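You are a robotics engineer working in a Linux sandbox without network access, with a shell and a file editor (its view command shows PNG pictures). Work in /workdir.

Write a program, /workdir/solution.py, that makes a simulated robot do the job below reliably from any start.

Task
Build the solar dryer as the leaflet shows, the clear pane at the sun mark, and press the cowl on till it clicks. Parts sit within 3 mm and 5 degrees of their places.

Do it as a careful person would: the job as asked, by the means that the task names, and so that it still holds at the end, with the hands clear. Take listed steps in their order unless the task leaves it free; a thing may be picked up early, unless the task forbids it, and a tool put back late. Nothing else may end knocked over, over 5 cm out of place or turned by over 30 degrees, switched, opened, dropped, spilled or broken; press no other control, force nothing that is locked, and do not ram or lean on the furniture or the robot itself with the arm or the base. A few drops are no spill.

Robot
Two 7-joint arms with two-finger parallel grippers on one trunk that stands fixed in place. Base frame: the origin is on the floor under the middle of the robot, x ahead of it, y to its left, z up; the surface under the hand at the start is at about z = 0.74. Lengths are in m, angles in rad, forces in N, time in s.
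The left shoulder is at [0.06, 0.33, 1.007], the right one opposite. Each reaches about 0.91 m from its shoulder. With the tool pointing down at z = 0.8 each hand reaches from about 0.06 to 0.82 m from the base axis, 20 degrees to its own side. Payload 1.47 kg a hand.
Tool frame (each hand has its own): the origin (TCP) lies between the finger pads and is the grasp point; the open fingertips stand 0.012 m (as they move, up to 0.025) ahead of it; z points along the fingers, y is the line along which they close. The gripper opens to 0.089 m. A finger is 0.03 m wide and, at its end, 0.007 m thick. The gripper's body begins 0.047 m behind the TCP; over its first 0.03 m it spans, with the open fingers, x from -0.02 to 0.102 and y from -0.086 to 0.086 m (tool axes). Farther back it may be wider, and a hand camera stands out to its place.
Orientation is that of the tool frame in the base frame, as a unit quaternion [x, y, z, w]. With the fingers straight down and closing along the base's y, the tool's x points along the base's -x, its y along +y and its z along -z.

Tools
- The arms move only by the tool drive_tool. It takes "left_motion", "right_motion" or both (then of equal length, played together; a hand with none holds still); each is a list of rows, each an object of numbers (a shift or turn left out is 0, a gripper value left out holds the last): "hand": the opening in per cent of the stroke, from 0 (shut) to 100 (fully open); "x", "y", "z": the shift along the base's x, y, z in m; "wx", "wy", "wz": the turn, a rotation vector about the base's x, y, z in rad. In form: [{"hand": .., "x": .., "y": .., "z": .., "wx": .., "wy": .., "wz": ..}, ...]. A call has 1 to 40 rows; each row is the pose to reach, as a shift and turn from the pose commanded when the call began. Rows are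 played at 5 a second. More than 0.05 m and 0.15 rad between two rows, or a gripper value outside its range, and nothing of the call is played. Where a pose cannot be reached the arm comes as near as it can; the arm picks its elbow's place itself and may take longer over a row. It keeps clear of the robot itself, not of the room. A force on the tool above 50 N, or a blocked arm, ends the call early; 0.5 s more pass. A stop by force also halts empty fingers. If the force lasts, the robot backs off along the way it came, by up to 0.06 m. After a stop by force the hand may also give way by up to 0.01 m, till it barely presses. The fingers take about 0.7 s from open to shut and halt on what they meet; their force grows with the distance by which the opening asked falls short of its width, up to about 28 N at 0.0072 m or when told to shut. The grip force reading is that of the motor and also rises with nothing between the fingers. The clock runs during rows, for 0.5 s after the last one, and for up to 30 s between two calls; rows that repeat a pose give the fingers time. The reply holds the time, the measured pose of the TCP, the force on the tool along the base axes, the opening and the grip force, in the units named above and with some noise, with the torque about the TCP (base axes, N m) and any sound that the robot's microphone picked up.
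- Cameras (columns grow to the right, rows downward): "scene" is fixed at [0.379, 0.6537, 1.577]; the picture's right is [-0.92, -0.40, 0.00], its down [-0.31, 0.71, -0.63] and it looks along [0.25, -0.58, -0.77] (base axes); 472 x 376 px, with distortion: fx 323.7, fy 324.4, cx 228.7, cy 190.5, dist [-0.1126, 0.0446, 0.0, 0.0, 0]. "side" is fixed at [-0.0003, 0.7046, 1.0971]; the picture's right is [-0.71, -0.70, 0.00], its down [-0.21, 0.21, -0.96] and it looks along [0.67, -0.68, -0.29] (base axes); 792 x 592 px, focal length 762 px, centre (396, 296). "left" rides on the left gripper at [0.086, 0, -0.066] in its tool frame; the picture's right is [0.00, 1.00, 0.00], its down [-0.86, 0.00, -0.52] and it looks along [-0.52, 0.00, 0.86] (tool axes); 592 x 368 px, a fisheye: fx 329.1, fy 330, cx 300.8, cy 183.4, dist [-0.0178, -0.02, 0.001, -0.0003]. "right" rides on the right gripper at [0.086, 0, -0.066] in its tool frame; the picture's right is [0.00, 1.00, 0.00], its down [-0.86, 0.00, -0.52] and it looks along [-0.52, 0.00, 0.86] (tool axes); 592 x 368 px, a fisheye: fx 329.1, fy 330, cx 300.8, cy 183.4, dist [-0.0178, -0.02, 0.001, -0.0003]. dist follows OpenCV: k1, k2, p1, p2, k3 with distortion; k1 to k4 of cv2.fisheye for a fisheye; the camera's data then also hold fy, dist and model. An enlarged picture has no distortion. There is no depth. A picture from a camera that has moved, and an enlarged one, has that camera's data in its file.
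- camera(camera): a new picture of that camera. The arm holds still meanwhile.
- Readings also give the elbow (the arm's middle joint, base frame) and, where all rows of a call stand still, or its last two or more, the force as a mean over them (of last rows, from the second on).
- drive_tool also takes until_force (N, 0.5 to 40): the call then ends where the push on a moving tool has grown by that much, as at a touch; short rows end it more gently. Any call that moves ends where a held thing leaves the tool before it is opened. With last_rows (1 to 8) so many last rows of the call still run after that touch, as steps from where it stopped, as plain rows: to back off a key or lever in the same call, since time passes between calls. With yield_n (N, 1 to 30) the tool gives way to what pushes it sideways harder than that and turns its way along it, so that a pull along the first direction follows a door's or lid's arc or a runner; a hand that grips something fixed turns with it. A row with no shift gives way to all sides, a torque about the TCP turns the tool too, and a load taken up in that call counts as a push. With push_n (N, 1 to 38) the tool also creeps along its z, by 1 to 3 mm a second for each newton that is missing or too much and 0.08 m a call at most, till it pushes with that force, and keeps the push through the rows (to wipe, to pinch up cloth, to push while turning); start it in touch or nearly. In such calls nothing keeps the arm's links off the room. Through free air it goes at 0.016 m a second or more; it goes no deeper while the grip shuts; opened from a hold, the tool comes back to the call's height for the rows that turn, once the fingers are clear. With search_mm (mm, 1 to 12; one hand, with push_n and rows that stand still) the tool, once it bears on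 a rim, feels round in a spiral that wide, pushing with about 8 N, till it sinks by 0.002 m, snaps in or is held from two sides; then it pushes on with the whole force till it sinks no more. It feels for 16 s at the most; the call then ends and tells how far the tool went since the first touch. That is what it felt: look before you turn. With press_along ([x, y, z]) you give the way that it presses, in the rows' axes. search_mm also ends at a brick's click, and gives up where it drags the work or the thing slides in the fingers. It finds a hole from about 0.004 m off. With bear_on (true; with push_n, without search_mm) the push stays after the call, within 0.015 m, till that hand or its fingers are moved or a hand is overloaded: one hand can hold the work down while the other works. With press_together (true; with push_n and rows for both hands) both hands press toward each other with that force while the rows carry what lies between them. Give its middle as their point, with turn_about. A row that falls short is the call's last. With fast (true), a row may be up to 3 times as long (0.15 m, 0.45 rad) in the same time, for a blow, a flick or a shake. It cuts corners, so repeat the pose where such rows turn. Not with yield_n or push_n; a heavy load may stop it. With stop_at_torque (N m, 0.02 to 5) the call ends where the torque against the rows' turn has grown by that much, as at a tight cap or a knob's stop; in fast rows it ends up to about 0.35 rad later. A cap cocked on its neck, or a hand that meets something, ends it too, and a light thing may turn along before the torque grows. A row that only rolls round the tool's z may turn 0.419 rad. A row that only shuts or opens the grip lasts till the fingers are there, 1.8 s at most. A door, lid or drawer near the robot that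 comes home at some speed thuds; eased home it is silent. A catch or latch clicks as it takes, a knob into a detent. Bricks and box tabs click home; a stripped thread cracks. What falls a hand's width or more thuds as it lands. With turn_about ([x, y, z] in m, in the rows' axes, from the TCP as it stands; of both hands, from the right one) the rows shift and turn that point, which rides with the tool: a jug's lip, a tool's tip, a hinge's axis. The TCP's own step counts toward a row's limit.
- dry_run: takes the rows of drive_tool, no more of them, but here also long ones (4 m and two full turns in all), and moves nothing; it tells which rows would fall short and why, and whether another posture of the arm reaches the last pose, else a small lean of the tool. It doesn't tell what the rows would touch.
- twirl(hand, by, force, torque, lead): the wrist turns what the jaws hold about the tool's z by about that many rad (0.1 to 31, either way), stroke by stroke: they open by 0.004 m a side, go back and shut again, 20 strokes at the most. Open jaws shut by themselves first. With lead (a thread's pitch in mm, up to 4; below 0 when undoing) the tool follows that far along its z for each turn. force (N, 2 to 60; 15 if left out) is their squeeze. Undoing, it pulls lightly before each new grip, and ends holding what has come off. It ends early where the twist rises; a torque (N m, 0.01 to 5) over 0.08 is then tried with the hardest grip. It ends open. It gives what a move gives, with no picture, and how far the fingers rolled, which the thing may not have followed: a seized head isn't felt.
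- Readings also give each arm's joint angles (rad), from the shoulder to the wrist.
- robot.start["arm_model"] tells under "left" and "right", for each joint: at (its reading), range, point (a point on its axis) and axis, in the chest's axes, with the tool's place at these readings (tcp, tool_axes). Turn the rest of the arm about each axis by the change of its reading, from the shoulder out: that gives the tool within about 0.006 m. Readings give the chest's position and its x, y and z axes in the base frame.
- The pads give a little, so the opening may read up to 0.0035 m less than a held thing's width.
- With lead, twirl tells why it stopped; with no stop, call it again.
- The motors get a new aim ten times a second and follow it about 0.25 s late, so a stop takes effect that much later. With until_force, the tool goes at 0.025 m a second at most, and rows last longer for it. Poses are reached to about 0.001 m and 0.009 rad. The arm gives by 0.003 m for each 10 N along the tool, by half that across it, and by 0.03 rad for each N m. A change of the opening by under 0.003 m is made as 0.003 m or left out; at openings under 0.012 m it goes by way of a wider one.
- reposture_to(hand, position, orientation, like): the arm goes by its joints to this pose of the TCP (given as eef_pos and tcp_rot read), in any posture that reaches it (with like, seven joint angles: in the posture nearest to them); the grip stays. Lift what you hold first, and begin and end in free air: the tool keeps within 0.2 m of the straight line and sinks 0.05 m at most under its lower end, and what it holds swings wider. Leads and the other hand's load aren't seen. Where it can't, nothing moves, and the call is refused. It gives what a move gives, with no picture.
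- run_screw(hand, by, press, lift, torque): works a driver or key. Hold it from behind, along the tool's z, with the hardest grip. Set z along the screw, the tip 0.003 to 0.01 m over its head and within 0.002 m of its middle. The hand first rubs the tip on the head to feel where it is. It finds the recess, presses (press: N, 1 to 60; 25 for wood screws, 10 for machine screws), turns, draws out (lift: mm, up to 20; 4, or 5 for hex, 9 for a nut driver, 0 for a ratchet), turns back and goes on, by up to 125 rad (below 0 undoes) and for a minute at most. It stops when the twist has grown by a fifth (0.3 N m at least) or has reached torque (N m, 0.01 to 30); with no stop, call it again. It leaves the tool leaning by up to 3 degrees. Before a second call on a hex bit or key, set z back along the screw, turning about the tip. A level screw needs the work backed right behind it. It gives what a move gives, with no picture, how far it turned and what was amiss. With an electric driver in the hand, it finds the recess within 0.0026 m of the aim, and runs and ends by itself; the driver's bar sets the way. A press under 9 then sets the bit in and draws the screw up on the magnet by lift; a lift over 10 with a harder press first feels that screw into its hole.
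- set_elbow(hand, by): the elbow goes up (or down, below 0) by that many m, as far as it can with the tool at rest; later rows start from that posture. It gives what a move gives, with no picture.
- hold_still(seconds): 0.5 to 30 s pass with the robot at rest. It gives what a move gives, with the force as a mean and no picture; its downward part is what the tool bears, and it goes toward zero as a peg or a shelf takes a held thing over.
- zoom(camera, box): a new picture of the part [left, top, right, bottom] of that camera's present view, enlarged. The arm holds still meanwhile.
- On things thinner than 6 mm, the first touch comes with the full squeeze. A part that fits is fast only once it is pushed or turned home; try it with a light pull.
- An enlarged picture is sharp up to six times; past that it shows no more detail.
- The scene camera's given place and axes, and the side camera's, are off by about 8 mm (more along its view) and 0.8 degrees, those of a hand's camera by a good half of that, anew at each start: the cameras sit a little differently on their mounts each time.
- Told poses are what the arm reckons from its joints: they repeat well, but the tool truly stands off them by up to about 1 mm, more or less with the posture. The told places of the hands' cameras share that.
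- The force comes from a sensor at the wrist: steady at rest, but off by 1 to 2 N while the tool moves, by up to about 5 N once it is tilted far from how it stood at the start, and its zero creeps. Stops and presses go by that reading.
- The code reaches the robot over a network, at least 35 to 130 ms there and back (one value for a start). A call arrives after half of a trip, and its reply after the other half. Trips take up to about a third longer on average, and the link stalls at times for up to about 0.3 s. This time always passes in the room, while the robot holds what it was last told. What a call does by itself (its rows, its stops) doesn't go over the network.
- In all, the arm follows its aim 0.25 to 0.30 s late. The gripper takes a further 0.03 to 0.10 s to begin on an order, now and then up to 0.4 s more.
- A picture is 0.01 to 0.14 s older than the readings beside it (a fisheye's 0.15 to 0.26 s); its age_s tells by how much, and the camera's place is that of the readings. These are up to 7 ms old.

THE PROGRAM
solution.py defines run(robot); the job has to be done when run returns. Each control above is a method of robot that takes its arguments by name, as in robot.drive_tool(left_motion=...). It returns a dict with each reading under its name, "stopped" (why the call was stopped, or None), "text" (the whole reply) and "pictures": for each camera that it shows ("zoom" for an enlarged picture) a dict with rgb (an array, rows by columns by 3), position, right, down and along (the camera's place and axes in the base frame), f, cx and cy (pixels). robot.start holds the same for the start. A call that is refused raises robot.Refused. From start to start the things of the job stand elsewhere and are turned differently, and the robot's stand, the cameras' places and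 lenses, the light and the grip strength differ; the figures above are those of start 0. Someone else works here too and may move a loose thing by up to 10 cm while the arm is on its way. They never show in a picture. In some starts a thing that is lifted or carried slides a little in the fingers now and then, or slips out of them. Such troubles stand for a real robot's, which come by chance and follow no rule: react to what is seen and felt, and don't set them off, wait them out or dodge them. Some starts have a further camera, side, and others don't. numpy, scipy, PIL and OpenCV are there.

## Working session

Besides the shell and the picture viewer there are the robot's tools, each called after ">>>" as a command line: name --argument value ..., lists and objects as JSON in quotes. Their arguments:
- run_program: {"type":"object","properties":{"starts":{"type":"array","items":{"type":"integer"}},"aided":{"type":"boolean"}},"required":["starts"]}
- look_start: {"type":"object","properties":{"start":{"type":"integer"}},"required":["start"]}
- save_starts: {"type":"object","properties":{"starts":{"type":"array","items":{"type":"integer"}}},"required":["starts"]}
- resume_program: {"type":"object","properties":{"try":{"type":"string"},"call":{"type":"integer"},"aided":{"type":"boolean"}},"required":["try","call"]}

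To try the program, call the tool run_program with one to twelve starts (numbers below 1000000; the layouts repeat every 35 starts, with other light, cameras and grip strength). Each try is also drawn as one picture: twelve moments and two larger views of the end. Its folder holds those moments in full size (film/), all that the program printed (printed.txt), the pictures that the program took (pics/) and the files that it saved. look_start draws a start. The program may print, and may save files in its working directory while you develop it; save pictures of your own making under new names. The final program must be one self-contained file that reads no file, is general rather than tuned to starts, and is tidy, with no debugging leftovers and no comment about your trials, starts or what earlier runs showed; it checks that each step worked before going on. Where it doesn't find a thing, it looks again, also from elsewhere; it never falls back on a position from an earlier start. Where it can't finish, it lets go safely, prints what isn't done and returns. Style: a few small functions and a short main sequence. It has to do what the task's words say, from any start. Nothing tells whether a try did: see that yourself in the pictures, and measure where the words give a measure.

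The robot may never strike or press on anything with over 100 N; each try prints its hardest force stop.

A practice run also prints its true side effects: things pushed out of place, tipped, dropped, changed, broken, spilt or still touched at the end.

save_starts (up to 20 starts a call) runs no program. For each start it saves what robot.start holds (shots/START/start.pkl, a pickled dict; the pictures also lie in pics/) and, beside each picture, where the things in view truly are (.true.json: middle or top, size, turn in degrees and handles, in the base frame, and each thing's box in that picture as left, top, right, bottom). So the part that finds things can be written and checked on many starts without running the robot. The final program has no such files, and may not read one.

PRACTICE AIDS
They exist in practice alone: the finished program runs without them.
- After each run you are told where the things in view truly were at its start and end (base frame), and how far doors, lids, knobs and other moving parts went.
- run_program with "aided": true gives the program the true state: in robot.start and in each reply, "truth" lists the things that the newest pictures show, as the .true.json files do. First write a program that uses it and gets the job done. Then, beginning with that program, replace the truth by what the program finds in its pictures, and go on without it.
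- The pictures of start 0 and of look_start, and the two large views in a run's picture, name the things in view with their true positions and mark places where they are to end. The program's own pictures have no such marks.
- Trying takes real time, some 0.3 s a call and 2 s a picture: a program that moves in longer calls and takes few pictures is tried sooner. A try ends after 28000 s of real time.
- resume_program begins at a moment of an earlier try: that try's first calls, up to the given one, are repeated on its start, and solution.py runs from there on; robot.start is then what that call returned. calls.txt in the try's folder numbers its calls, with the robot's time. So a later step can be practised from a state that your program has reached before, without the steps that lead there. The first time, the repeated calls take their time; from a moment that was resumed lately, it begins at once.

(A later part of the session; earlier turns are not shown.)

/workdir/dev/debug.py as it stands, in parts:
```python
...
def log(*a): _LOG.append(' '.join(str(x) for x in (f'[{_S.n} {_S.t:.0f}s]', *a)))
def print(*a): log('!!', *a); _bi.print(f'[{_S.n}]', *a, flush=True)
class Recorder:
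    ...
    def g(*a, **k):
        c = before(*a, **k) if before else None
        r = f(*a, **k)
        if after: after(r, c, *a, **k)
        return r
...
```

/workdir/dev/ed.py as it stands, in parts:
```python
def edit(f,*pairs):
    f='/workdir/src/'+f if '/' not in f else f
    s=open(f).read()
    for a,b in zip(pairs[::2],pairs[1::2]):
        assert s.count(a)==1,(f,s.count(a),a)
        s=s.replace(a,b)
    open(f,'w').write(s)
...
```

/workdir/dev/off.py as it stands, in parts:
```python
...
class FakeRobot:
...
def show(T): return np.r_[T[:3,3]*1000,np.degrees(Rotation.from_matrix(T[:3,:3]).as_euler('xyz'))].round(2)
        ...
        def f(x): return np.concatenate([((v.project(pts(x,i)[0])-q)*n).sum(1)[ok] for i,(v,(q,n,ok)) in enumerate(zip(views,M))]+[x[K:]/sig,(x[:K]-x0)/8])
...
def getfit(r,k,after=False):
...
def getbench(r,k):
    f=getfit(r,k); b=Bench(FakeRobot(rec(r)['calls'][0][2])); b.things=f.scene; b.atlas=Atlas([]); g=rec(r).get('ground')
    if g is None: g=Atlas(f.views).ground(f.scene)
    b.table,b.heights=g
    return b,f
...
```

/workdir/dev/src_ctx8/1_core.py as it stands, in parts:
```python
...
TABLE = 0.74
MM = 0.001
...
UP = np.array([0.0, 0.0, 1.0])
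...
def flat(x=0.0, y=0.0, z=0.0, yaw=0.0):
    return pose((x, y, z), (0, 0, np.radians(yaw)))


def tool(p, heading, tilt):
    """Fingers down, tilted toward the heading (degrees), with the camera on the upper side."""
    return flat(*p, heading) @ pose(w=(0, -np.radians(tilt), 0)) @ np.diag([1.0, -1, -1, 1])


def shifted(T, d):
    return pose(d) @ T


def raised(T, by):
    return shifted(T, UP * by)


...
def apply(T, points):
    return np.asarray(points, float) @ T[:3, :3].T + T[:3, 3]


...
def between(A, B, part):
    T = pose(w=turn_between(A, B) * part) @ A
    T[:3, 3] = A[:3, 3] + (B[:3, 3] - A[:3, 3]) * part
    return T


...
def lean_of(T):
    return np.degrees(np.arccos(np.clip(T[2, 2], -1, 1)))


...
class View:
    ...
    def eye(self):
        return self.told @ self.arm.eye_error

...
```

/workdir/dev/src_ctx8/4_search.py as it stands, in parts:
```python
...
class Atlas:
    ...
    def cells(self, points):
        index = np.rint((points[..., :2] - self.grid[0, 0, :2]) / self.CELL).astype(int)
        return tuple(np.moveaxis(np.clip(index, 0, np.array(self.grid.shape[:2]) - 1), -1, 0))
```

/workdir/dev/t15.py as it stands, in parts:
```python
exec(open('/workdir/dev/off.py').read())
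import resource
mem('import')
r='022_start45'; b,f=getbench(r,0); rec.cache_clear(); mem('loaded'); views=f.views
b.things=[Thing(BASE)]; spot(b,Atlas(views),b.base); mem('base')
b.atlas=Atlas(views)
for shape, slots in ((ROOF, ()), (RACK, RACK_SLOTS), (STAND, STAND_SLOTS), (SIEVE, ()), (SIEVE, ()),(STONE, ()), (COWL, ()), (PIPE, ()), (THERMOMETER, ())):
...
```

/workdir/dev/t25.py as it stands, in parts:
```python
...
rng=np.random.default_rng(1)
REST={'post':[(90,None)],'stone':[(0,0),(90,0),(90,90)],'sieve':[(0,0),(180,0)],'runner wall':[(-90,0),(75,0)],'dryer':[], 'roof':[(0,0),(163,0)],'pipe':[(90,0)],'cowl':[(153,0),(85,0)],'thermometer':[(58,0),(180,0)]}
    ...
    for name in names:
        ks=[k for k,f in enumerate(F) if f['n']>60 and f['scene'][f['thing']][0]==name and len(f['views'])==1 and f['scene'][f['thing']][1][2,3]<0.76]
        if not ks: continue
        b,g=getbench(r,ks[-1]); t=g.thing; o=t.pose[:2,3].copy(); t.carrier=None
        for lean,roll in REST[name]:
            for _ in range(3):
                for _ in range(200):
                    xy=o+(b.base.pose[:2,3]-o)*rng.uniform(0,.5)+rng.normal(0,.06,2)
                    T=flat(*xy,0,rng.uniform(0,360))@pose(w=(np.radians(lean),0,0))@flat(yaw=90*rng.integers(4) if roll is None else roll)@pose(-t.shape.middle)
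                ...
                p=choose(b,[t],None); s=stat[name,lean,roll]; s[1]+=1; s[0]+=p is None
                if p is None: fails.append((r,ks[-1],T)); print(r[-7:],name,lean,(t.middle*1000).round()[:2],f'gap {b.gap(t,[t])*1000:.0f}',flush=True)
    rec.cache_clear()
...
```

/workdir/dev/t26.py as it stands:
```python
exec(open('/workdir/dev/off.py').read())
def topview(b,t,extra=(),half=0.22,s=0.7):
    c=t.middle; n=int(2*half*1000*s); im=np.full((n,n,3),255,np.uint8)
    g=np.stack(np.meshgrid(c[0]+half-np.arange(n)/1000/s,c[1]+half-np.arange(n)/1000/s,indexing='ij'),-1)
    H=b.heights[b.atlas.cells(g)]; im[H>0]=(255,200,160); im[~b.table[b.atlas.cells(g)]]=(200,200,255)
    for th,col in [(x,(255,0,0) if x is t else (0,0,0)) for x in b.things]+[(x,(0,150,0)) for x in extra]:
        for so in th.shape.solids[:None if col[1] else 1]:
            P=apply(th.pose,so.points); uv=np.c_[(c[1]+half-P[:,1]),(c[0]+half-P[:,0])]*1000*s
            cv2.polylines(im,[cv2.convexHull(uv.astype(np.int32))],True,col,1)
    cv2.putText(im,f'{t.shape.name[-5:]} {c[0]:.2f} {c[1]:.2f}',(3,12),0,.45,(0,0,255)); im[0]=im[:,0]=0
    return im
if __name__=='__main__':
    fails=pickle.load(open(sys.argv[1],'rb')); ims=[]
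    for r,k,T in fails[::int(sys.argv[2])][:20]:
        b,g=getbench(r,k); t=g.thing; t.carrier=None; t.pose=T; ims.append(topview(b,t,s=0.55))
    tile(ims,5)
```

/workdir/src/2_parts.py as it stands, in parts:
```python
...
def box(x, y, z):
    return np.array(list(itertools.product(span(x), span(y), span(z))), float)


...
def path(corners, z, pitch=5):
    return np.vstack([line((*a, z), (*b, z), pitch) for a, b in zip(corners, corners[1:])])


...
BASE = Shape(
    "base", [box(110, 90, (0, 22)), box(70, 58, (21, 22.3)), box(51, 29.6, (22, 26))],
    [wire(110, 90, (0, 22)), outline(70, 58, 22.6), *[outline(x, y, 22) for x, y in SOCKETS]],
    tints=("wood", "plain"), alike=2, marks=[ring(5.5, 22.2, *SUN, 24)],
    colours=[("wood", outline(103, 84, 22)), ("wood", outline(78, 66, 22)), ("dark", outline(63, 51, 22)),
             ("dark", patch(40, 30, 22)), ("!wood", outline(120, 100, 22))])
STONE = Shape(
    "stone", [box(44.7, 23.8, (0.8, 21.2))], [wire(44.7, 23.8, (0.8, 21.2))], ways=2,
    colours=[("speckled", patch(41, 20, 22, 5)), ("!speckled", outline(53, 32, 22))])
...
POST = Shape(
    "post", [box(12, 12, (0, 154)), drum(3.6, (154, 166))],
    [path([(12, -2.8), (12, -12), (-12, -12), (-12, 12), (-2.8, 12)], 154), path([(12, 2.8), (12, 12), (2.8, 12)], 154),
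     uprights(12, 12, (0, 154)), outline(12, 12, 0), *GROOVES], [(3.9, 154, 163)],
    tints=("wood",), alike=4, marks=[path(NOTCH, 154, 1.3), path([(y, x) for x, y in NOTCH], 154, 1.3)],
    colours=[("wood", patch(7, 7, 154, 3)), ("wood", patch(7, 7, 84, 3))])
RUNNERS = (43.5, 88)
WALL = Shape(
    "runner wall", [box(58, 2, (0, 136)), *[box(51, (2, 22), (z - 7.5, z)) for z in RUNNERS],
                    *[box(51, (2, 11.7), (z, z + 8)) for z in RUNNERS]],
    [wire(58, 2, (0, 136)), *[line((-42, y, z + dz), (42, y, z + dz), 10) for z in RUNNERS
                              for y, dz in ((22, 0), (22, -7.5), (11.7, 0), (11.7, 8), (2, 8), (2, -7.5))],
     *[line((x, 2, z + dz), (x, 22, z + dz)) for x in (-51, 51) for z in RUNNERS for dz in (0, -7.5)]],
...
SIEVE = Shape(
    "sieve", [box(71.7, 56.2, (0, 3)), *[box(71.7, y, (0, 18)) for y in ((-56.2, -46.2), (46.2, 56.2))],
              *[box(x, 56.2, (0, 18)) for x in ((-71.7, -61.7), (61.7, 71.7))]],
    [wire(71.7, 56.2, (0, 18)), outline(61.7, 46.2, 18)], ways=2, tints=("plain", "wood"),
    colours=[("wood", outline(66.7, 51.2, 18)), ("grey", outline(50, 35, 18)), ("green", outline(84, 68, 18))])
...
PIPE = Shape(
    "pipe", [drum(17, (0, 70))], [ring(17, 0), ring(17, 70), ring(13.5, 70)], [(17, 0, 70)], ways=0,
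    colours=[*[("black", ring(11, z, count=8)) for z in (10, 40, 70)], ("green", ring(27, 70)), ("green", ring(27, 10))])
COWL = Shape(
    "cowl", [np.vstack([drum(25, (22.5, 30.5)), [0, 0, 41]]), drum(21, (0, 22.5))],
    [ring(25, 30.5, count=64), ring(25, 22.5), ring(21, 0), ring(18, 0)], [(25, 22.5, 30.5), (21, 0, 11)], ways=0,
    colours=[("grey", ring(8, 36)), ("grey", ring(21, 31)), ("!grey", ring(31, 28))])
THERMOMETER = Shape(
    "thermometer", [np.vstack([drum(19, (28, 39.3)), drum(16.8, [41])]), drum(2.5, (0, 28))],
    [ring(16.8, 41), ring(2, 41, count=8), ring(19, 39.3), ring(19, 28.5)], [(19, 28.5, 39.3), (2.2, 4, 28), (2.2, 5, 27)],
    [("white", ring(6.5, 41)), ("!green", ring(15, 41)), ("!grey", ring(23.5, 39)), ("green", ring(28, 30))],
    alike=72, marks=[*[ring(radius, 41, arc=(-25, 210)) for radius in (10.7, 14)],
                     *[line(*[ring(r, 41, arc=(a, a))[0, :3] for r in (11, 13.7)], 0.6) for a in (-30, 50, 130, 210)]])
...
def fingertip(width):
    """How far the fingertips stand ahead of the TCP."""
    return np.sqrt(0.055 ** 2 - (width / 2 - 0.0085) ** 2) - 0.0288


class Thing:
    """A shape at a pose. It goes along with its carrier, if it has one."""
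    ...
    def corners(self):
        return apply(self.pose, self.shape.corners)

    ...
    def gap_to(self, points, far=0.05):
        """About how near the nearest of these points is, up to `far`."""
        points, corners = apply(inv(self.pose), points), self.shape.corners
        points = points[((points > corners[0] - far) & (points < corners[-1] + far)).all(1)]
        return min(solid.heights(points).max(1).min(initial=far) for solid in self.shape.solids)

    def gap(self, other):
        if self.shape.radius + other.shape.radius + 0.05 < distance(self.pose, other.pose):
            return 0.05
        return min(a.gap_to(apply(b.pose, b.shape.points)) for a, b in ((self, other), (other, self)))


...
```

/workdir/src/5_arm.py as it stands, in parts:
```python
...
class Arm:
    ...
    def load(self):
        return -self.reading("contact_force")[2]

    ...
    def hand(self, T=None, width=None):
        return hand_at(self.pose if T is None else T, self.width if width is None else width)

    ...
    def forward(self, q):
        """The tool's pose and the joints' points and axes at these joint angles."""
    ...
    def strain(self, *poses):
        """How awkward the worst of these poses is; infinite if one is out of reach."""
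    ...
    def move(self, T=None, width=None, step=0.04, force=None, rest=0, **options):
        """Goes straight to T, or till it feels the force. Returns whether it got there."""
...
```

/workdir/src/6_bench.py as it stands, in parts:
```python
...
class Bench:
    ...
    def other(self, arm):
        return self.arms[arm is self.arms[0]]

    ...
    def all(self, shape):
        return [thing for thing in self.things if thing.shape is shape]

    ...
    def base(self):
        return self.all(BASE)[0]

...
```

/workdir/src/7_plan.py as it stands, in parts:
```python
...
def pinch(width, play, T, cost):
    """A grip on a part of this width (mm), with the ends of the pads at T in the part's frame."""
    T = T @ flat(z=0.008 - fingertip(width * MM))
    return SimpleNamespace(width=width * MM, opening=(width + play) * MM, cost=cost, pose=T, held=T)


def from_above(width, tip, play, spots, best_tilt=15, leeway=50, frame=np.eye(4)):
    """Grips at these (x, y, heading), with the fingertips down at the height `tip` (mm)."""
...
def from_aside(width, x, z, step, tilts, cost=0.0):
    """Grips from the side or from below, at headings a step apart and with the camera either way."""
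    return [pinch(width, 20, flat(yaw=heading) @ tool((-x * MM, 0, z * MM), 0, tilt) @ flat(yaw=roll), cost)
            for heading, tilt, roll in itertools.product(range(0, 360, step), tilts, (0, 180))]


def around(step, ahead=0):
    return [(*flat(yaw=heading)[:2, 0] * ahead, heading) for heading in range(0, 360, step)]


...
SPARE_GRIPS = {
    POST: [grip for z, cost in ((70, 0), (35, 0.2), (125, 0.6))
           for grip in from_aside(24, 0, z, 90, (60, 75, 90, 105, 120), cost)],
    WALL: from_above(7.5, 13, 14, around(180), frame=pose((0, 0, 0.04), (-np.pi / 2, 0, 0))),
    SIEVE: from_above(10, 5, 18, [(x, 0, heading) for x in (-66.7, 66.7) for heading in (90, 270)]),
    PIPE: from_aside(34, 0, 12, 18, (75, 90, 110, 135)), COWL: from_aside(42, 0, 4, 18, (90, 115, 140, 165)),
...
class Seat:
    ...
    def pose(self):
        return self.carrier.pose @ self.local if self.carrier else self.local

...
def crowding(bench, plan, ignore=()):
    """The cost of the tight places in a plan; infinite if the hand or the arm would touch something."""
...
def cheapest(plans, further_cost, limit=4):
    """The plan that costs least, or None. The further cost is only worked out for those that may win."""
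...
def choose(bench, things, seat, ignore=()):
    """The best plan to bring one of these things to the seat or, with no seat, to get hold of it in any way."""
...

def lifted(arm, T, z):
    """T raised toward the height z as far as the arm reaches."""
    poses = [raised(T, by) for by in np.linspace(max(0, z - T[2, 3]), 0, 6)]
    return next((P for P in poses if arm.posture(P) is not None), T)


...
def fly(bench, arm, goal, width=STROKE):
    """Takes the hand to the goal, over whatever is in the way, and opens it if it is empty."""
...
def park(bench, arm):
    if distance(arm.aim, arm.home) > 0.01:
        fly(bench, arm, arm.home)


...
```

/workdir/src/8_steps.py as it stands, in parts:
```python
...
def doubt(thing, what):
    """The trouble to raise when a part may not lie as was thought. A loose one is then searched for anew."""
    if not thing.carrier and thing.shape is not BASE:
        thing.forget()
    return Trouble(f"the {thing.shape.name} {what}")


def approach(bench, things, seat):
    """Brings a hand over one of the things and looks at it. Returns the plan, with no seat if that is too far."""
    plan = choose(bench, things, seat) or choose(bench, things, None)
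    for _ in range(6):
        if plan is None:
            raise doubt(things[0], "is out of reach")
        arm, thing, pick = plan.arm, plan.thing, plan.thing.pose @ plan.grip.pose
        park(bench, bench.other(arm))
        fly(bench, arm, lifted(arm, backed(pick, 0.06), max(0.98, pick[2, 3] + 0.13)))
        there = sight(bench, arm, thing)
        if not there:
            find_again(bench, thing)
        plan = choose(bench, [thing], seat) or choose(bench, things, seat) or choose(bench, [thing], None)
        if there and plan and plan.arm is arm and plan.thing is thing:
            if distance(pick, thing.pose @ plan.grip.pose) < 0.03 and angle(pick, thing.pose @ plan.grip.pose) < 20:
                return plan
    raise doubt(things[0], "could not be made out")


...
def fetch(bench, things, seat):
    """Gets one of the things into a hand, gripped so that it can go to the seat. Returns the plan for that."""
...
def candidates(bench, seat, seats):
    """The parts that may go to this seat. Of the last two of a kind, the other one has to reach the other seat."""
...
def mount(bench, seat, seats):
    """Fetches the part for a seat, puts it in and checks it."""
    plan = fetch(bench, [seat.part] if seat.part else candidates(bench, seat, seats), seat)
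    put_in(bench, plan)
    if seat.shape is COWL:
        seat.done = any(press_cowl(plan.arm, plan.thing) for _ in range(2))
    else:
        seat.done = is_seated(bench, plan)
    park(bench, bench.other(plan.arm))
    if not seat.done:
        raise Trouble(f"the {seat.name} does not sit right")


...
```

View /workdir/dev/m.png

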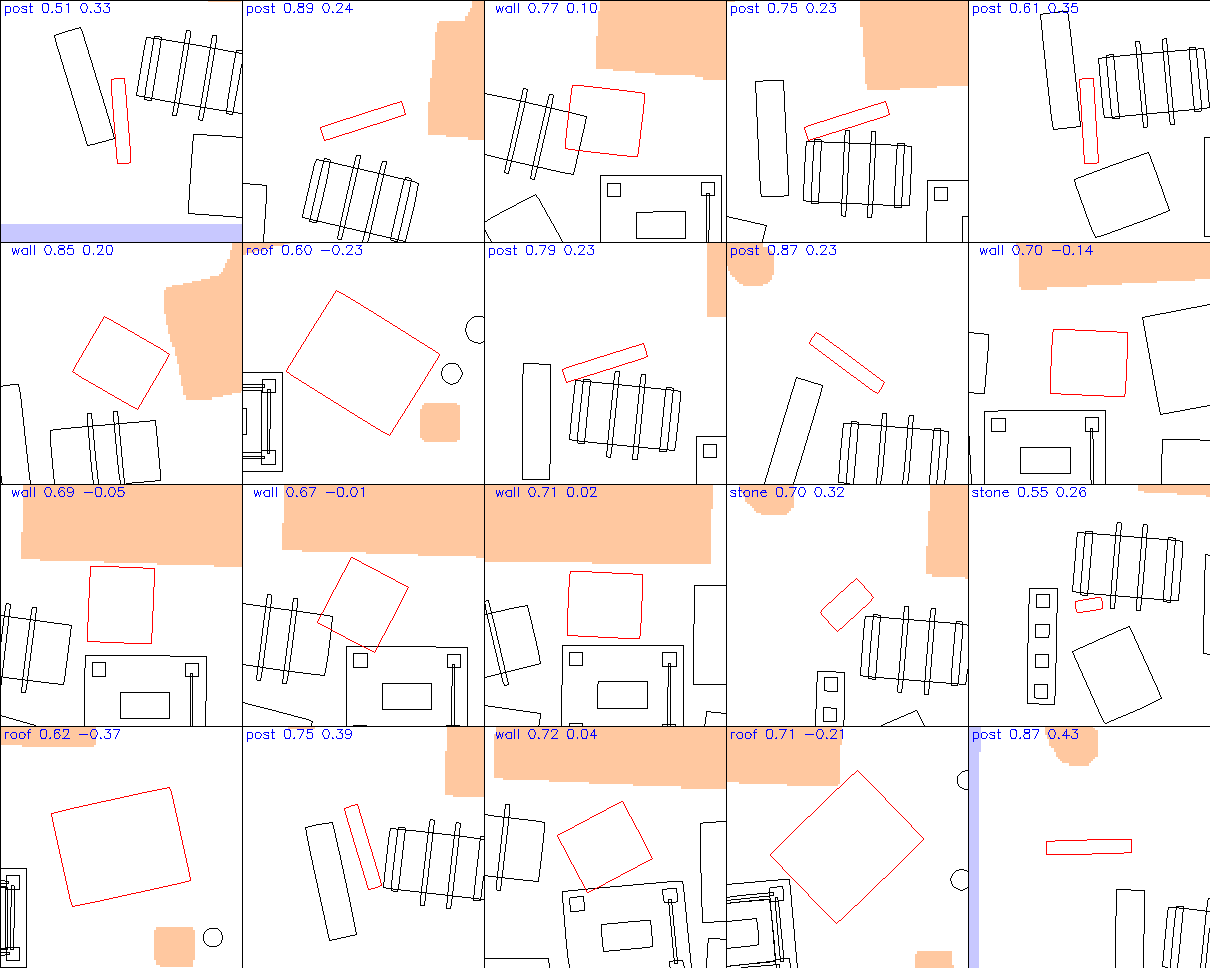

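```bash
cd /workdir; python - <<'E'
import sys; sys.path.insert(0,'dev'); from ed import *
between('7_plan.py','SPARE_GRIPS = {','SPARE_GRIPS |=','''SPARE_GRIPS = {
    STONE: from_above(48, 6, 20, [(x, 0, heading) for x in (-25, 25) for heading in (0, 180)]),
    POST: [grip for z, cost, steepest in ((70, 0, 45), (35, 0.2, 45), (125, 0.6, 45), (10, 0.7, 60), (144, 0.9, 60))
           for grip in from_aside(24, 0, z, 90, range(90 - steepest, 91 + steepest, 15), cost, 6)],
    WALL: [grip for z in RUNNERS for grip in from_above(
        7.5, 13, 14, [(x, 0, heading) for x in (0, -33, 33) for heading in (0, 180)],
        frame=pose((0, 0, (z - 3.5) * MM), (-np.pi / 2, 0, 0)))],
    SIEVE: from_above(10, 5, 18, [(x, 0, heading) for x in (-66.7, 66.7) for heading in (90, 270)]),
    PIPE: from_aside(34, 0, 12, 18, (45, 60, 75, 90, 110, 135)) + from_aside(34, 0, 58, 18, (45, 70, 90, 110, 125), 0.6)
    + [pinch(70, 18, flat(z=0.035, yaw=yaw) @ pose(w=(np.pi / 2, 0, 0)) @ flat(z=-0.005, yaw=roll), 1)
       for yaw in range(0, 360, 15) for roll in (0, 180)],
    COWL: from_aside(42, 0, 4, 18, (90, 115, 140, 165)),
    THERMOMETER: from_aside(5, 0, 6, 18, (90, 120, 145, 170)) + from_aside(38, 0, 34.5, 18, (70, 90), 0.4)}
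''')
E
grep -n 'def from_aside' -A5 src/7_plan.py
```

```text
21:def from_aside(width, x, z, step, tilts, cost=0.0):
22-    """Grips from the side or from below, at headings a step apart and with the camera either way."""
23-    return [pinch(width, 20, flat(yaw=heading) @ tool((-x * MM, 0, z * MM), 0, tilt) @ flat(yaw=roll), cost)
24-            for heading, tilt, roll in itertools.product(range(0, 360, step), tilts, (0, 180))]
25-
26-
```

```bash
cd /workdir; python - <<'E'
import sys; sys.path.insert(0,'dev'); from ed import *
between('7_plan.py','def from_aside','def around','''def from_aside(width, z, step, tilts, cost=0.0, reach=20):
    """Grips from the side or from below, with the camera either way. The fingertips reach so far past the axis."""
    grips = []
    for heading, tilt, roll in itertools.product(range(0, 360, step), tilts, (0, 180)):
        back = max(0, 8 * np.sin(np.radians(tilt)) + 16 * abs(np.cos(np.radians(tilt))) - reach)
        grips.append(pinch(width, 20, flat(yaw=heading) @ tool((-back * MM, 0, z * MM), 0, tilt) @ flat(yaw=roll), cost))
    return grips


''')
edit('7_plan.py','from_aside(24, 0, z, 90, range(90 - steepest, 91 + steepest, 15), cost, 6)','from_aside(24, z, 90, range(90 - steepest, 91 + steepest, 15), cost, 10)',
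'from_aside(34, 0, 12, 18, (45, 60, 75, 90, 110, 135)) + from_aside(34, 0, 58, 18, (45, 70, 90, 110, 125), 0.6)','from_aside(34, 12, 18, (45, 60, 75, 90, 110, 135), 0, 15) + from_aside(34, 58, 18, (45, 70, 90, 110), 0.6, 15)',
'flat(z=-0.005, yaw=roll)','flat(z=-0.002, yaw=roll)',
'from_aside(42, 0, 4,','from_aside(42, 4,','from_aside(5, 0, 6,','from_aside(5, 6,','from_aside(38, 0, 34.5','from_aside(38, 34.5')
edit('/workdir/dev/t25.py',"xy=o+(b.base.pose[:2,3]-o)*rng.uniform(0,.5)+rng.normal(0,.06,2)","xy=W[int(rng.uniform(0,.7)**1.5*len(W))]+rng.normal(0,.045,2)",
"        for lean,roll in REST[name]:","""        import re
        line=next((l for l in open(r+'/log.txt') if ' way ' in l and int(l[1:].split()[0])>=g.n),None)
        if line is None: continue
        W=np.array([[float(x) for x in m.split()][:2] for m in re.findall(r'\\[([- 0-9]+)\\]',line.split('way')[1])])/1000
        W=np.vstack([np.linspace(a,c,1+int(np.linalg.norm(a-c)*200)) for a,c in zip(W,W[1:])])
        for lean,roll in REST[name]:""",
"b,g=getbench(r,ks[-1]); t=g.thing;","k=ks[rng.integers(len(ks))] if name in('post','runner wall') else ks[-1]; b,g=getbench(r,k); t=g.thing;","fails.append((r,ks[-1],T))","fails.append((r,k,T))",
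"f['scene'][f['thing']][1][2,3]<0.76]","f['scene'][f['thing']][1][2,3]<0.7475]")
E
python dev/t24.py | head -3; python - <<'E'
exec(open('/workdir/dev/off.py').read())
r='026_start50'; b,g=getbench(r,388); t=g.thing; t.pose=g.result
p=choose(b,[t],None); print(p and (p.cost,p.grip.width,show(t.pose@p.grip.pose)))
E
(timeout 540 python dev/t25.py 4 pipe,stone,thermometer > dev/o1.txt 2>&1 & timeout 540 python dev/t25.py 8 "post,runner wall" > dev/o2.txt 2>&1; wait); tail -1 dev/o1.txt; tail -1 dev/o2.txt
```

```text
[ 849.9  -317.59  755.07   91.04  -12.87 -103.01] axis [-0.98  0.22 -0.02]
(107, 73, -17, np.float64(-0.22), -70, np.float64(0.0), -97, np.float64(0.543))
(114, 76, -22, np.float64(-0.51), -67, 0.0, -118, np.float64(0.555))
None
ValueError: need at least one array to concatenate
ValueError: need at least one array to concatenate
```

```bash
cd /workdir; python - <<'E'
import sys; sys.path.insert(0,'dev'); from ed import *
edit('/workdir/dev/t25.py',"W=np.vstack([np.linspace(a,c,1+int(np.linalg.norm(a-c)*200)) for a,c in zip(W,W[1:])])","W=np.vstack([o,W]); W=np.vstack([np.linspace(a,c,1+int(np.linalg.norm(a-c)*200)) for a,c in zip(W,W[1:])])")
exec(open('/workdir/dev/off.py').read())
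r='026_start50'; b,g=getbench(r,388); t=g.thing; t.pose=g.result; arm=b.arms[1]
for gp in SPARE_GRIPS[PIPE][-48:]:
    pick=t.pose@gp.pose
    if pick[2,2]>-0.2: continue
    h=arm.hand(pick,gp.opening); low=apply(h.pose,h.shape.points)[:,2].min()-TABLE
    print(round(180-lean_of(pick)),round(np.degrees(np.arctan2(pick[1,2],pick[0,2]))),round(pick[2,0],2),round(low*1000),round(arm.strain(pick,raised(pick,.1)),2),round(b.gap(h,[t])*1000),round(np.linalg.norm(pick[:3,3]-0.247*pick[:3,2]-arm.points[0]),3))
E
(timeout 540 python dev/t25.py 4 pipe,stone,thermometer > dev/o1.txt 2>&1 & timeout 540 python dev/t25.py 8 "post,runner wall" > dev/o2.txt 2>&1; wait); tail -1 dev/o1.txt; tail -1 dev/o2.txt
```

```text
13 -98 0.22 10 inf -187 0.768
13 -98 -0.22 10 inf -217 0.768
28 -101 0.47 6 inf -210 0.791
28 -101 -0.47 6 inf -251 0.791
43 -102 0.68 3 inf -237 0.817
43 -102 -0.68 -5 inf -285 0.817
58 -102 0.85 0 inf -265 0.844
58 -102 -0.85 -39 inf -319 0.844
73 -102 0.96 -14 inf -294 0.869
73 -102 -0.96 -69 inf -349 0.869
77 77 -0.97 -76 inf -76 0.76
77 77 0.97 -22 inf -22 0.76
62 77 -0.88 -48 inf -48 0.743
62 77 0.88 -1 inf 50 0.743
47 76 -0.73 -15 inf -15 0.733
47 76 0.73 2 inf 50 0.733
32 76 -0.53 5 inf 50 0.731
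32 76 0.53 5 inf -3 0.731
17 74 -0.29 9 inf 50 0.736
17 74 0.29 9 inf -166 0.736
2 52 -0.04 13 inf -30 0.749
2 52 0.04 13 inf -187 0.749
ValueError: all the input array dimensions except for the concatenation axis must match exactly, but along dimension 1, the array at index 0 has size 2 and the array at index 1 has size 0
{('post', 90, None): [9, 47], ('runner wall', -90, 0): [5, 11], ('runner wall', 75, 0): [3, 21]}
```

```bash
cd /workdir; python - <<'E'
exec(open('/workdir/dev/off.py').read())
b,g=getbench('026_start50',388); arm=b.arms[1]
print(arm.limits.T)
for q3 in (0.1,0.2,0.3,0.4,0.5,0.6,0.68,0.8,1.0):
    T,P,A=arm.forward(np.array([0,0.5,0,q3,0,1.0,0])); print(q3,np.linalg.norm(P[5]-P[0]).round(4),np.linalg.norm(T[:3,3]-0.247*T[:3,2]-P[0]).round(4))
E
sed -i 's/for m in re.findall(r.\\\[(\[- 0-9\]+)\\\].,line.split(.way.)\[1\])\])\/1000/&; W=W.reshape(-1,2)/' dev/t25.py; grep -c 'reshape' dev/t25.py; grep -h ' way' runs/026_start50/log.txt | head -3; python dev/t26.py dev/fails_post.pkl 1
```

```text
[[-3.05 -2.02 -3.05 -0.05 -3.05 -1.66 -3.05]
 [ 3.05  2.06  3.05  3.16  3.05  3.11  3.05]]
0.1 0.6417 0.7097
0.2 0.6457 0.7151
0.3 0.6481 0.7188
0.4 0.6489 0.7207
0.5 0.6481 0.7209
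0.6 0.6456 0.7194
0.68 0.6426 0.7169
0.8 0.636 0.711
1.0 0.6201 0.6958
1
[49 100s]   way [ 434 -251  837] [ 437 -277  837] [ 437 -277  891] [ 438 -286  891] [ 438 -286  891] [ 441 -561  891]
[88 178s]   way [ 434 -250  837] [ 437 -277  837] [ 437 -277  891] [ 438 -286  891] [ 438 -286  891] [ 441 -561  891]
[129 248s]   way [376 401 891] [441 188 891] [441 188 939] [471  93 939] [471  93 891] [493  22 891] [493  22 823] [500  -2 823] [500  -2 823] [503 -32 823] [505 -45 823]
```

View /workdir/dev/m.png

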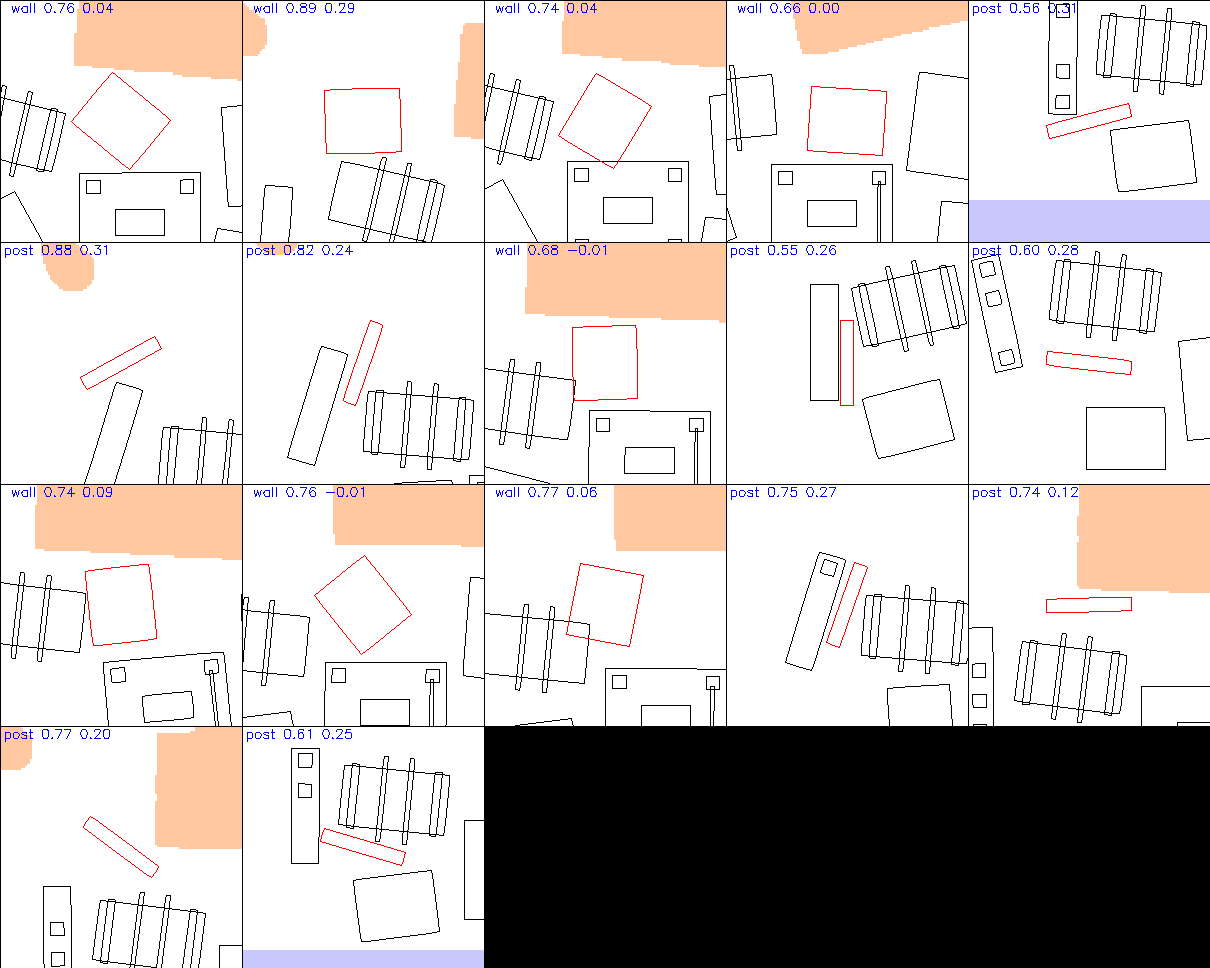

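```bash
cd /workdir; python - <<'E'
import sys; sys.path.insert(0,'dev'); from ed import *
edit('7_plan.py','''def lifted(arm, T, z):''','''def touches(thing):
    """Poses of the shut hand with its fingertips on top of a lying thing, each with a cost."""
    shape, poses = thing.shape, []
    for way in [(0, 0, 0), *np.eye(3), *-np.eye(3)]:
        spot = apply(thing.pose, shape.middle + 0.35 * np.ptp(shape.solids[0].points, axis=0) * way)
        plumb = [np.r_[spot[:2], z] for z in np.arange(thing.corners[:, 2].max(), TABLE, -0.002)]
        top = next((point for point in plumb if thing.gap_to([point]) < 0.001), None)
        if top is not None and abs(thing.pose[2, :3] @ way) < 0.5:
            poses += [(tool(top, heading, tilt) @ flat(0.014 * bool(tilt), 0, -fingertip(0)), np.any(way) + tilt / 100)
                      for heading in range(0, 360, 20) for tilt in (0, 20, 40, 55)]
    return poses


def choose_stroke(bench, thing):
    """The shortest stroke by which a fingertip can drag a lying thing to where it can be gripped, or None."""
    play, starts = min(0.004, bench.gap(thing, [thing]) - 0.002), touches(thing)
    for length, heading in itertools.product((0.05, 0.09, 0.14, 0.2, 0.28), range(0, 360, 20)):
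        steps = np.linspace(0, flat(yaw=heading)[:3, 0] * length, 2 + int(length / 0.025))
        ghosts = [Thing(thing.shape, shifted(thing.pose, step)) for step in steps[1:]]
        if not (bench.table[bench.atlas.cells(ghosts[-1].middle + box(0.025, 0.025, 0))].all()
                and all(bench.gap(ghost, [thing]) > play for ghost in ghosts) and choose(bench, ghosts[-1:], None, [thing])):
            continue
        plans = [SimpleNamespace(arm=arm, thing=thing, start=T, shift=steps[-1], poses=[
            (shifted(T, step), 0, None) for step in [*steps, *[end + UP * z for end in steps[[0, -1]]
                                                               for z in np.arange(0.03, 0.2, 0.03)]]],
            cost=cost + arm.strain(T, raised(T, 0.1), shifted(T, steps[-1]))) for T, cost in starts for arm in bench.arms]
        best = cheapest(plans, lambda plan: crowding(bench, plan))
        if best:
            return best
    return None


def lifted(arm, T, z):''')
edit('8_steps.py','''def approach(bench, things, seat):''','''def drag_out(bench, thing):
    """Drags a fallen thing that no grip reaches into the open, with the fingertips on its top."""
    plan = None if thing.carrier or thing.shape is BASE else choose_stroke(bench, thing)
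    if plan:
        arm = plan.arm
        park(bench, bench.other(arm))
        fly(bench, arm, lifted(arm, plan.start, 0.98), width=0)
        if arm.move(raised(plan.start, 0.02), step=0.02) and not arm.move(raised(plan.start, -0.008), step=0.002, force=3):
            arm.move(shifted(arm.aim, plan.shift), step=0.005, push_n=5, press_along=[0, 0, -1])
            thing.pose, arm.aim = shifted(thing.pose, plan.shift), arm.pose
        arm.move(lifted(arm, arm.aim, 0.98))


def approach(bench, things, seat):''',
'''        if plan is None:
            raise doubt(things[0], "is out of reach")''','''        if plan is None:
            drag_out(bench, things[0])
            raise doubt(things[0], "is out of reach")''',
'''    plan = fetch(bench, [seat.part] if seat.part else candidates(bench, seat, seats), seat)
''','''    if seat.part and not seat.part.carrier and not choose(bench, [seat.part], None):
        seat.part = None
    plan = fetch(bench, [seat.part] if seat.part else candidates(bench, seat, seats), seat)
''')
E
cat > dev/t27.py <<'E'
__name__='x'; exec(open('/workdir/dev/t26.py').read())
fails=[('026_start50',388,getfit('026_start50',388).result)]+pickle.load(open('/workdir/dev/fails_post.pkl','rb')); ims=[]
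for r,k,T in fails[int(sys.argv[1])::2]:
    b,g=getbench(r,k); t=g.thing; t.carrier=None; t.pose=T; t0=time.time()
    p=choose_stroke(b,t); print(t.shape.name,t.middle,p and (p.arm.side,round(p.cost,2),p.shift,round(180-lean_of(p.start))),f'{time.time()-t0:.0f}s',flush=True)
E
(timeout 500 python dev/t27.py 0 > dev/o1.txt 2>&1 & timeout 500 python dev/t27.py 1 > dev/o2.txt 2>&1; wait); cat dev/o1.txt dev/o2.txt | sed 's/np.float64//; s/array//'; ls dev/*.py | tr '\n' ' '; cat dev/build.sh
```

```text
pipe [ 0.82 -0.31  0.75] ('right', (0.45), ([-0.05,  0.02,  0.  ]), 40) 4s
runner wall [0.89 0.29 0.76] None 4s
runner wall [0.66 0.   0.76] ('left', (0.15), ([0.04, 0.03, 0.  ]), 0) 3s
post [0.88 0.31 0.75] ('left', (0.68), ([-0.1 ,  0.17,  0.  ]), 40) 11s
runner wall [ 0.68 -0.01  0.76] ('right', (0.37), ([-0.03, -0.04,  0.  ]), 20) 3s
post [0.6  0.28 0.75] ('right', (0.52), ([-0.04,  0.03,  0.  ]), 40) 3s
runner wall [ 0.76 -0.01  0.76] None 2s
post [0.75 0.27 0.75] ('left', (0.82), ([-0.08,  0.03,  0.  ]), 40) 4s
post [0.77 0.2  0.75] ('left', (0.38), ([0.01, 0.05, 0.  ]), 20) 3s
Traceback (most recent call last):
  File "/workdir/dev/t27.py", line 1, in <module>
    __name__='x'; exec(open('/workdir/dev/t26.py').read())
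                  ~~~~^^^^^^^^^^^^^^^^^^^^^^^^^^^^^^^^^^^^
  File "<string>", line 1, in <module>
  File "<string>", line 92, in <module>
FileNotFoundError: [Errno 2] No such file or directory: '/workdir/dev/m.png'
dev/c.py dev/cal0.py dev/cal1.py dev/debug.py dev/ed.py dev/exp_collect.py dev/j.py dev/kin.py dev/leaf.py dev/lib0.py dev/m.py dev/meas1.py dev/meas2.py dev/mont.py dev/off.py dev/p.py dev/r5.py dev/t1.py dev/t10.py dev/t11.py dev/t12.py dev/t13.py dev/t14.py dev/t15.py dev/t16.py dev/t17.py dev/t18.py dev/t19.py dev/t2.py dev/t20.py dev/t21.py dev/t22.py dev/t23.py dev/t24.py dev/t25.py dev/t26.py dev/t27.py dev/t3.py dev/t4.py dev/t5.py dev/t6.py dev/t7.py dev/t8.py dev/t9.py dev/tab.py dev/v.py dev/vis0.py #!/bin/bash
cd /workdir; cat src/[1-9]_*.py > solution.py
if [ "$1" != final ]; then cat dev/debug.py >> solution.py; [ -n "$1" ] && cat "$1" >> solution.py; fi
python -c "import ast;ast.parse(open('/workdir/solution.py').read())" && python -m pyflakes solution.py 2>/dev/null; wc -l solution.py
```

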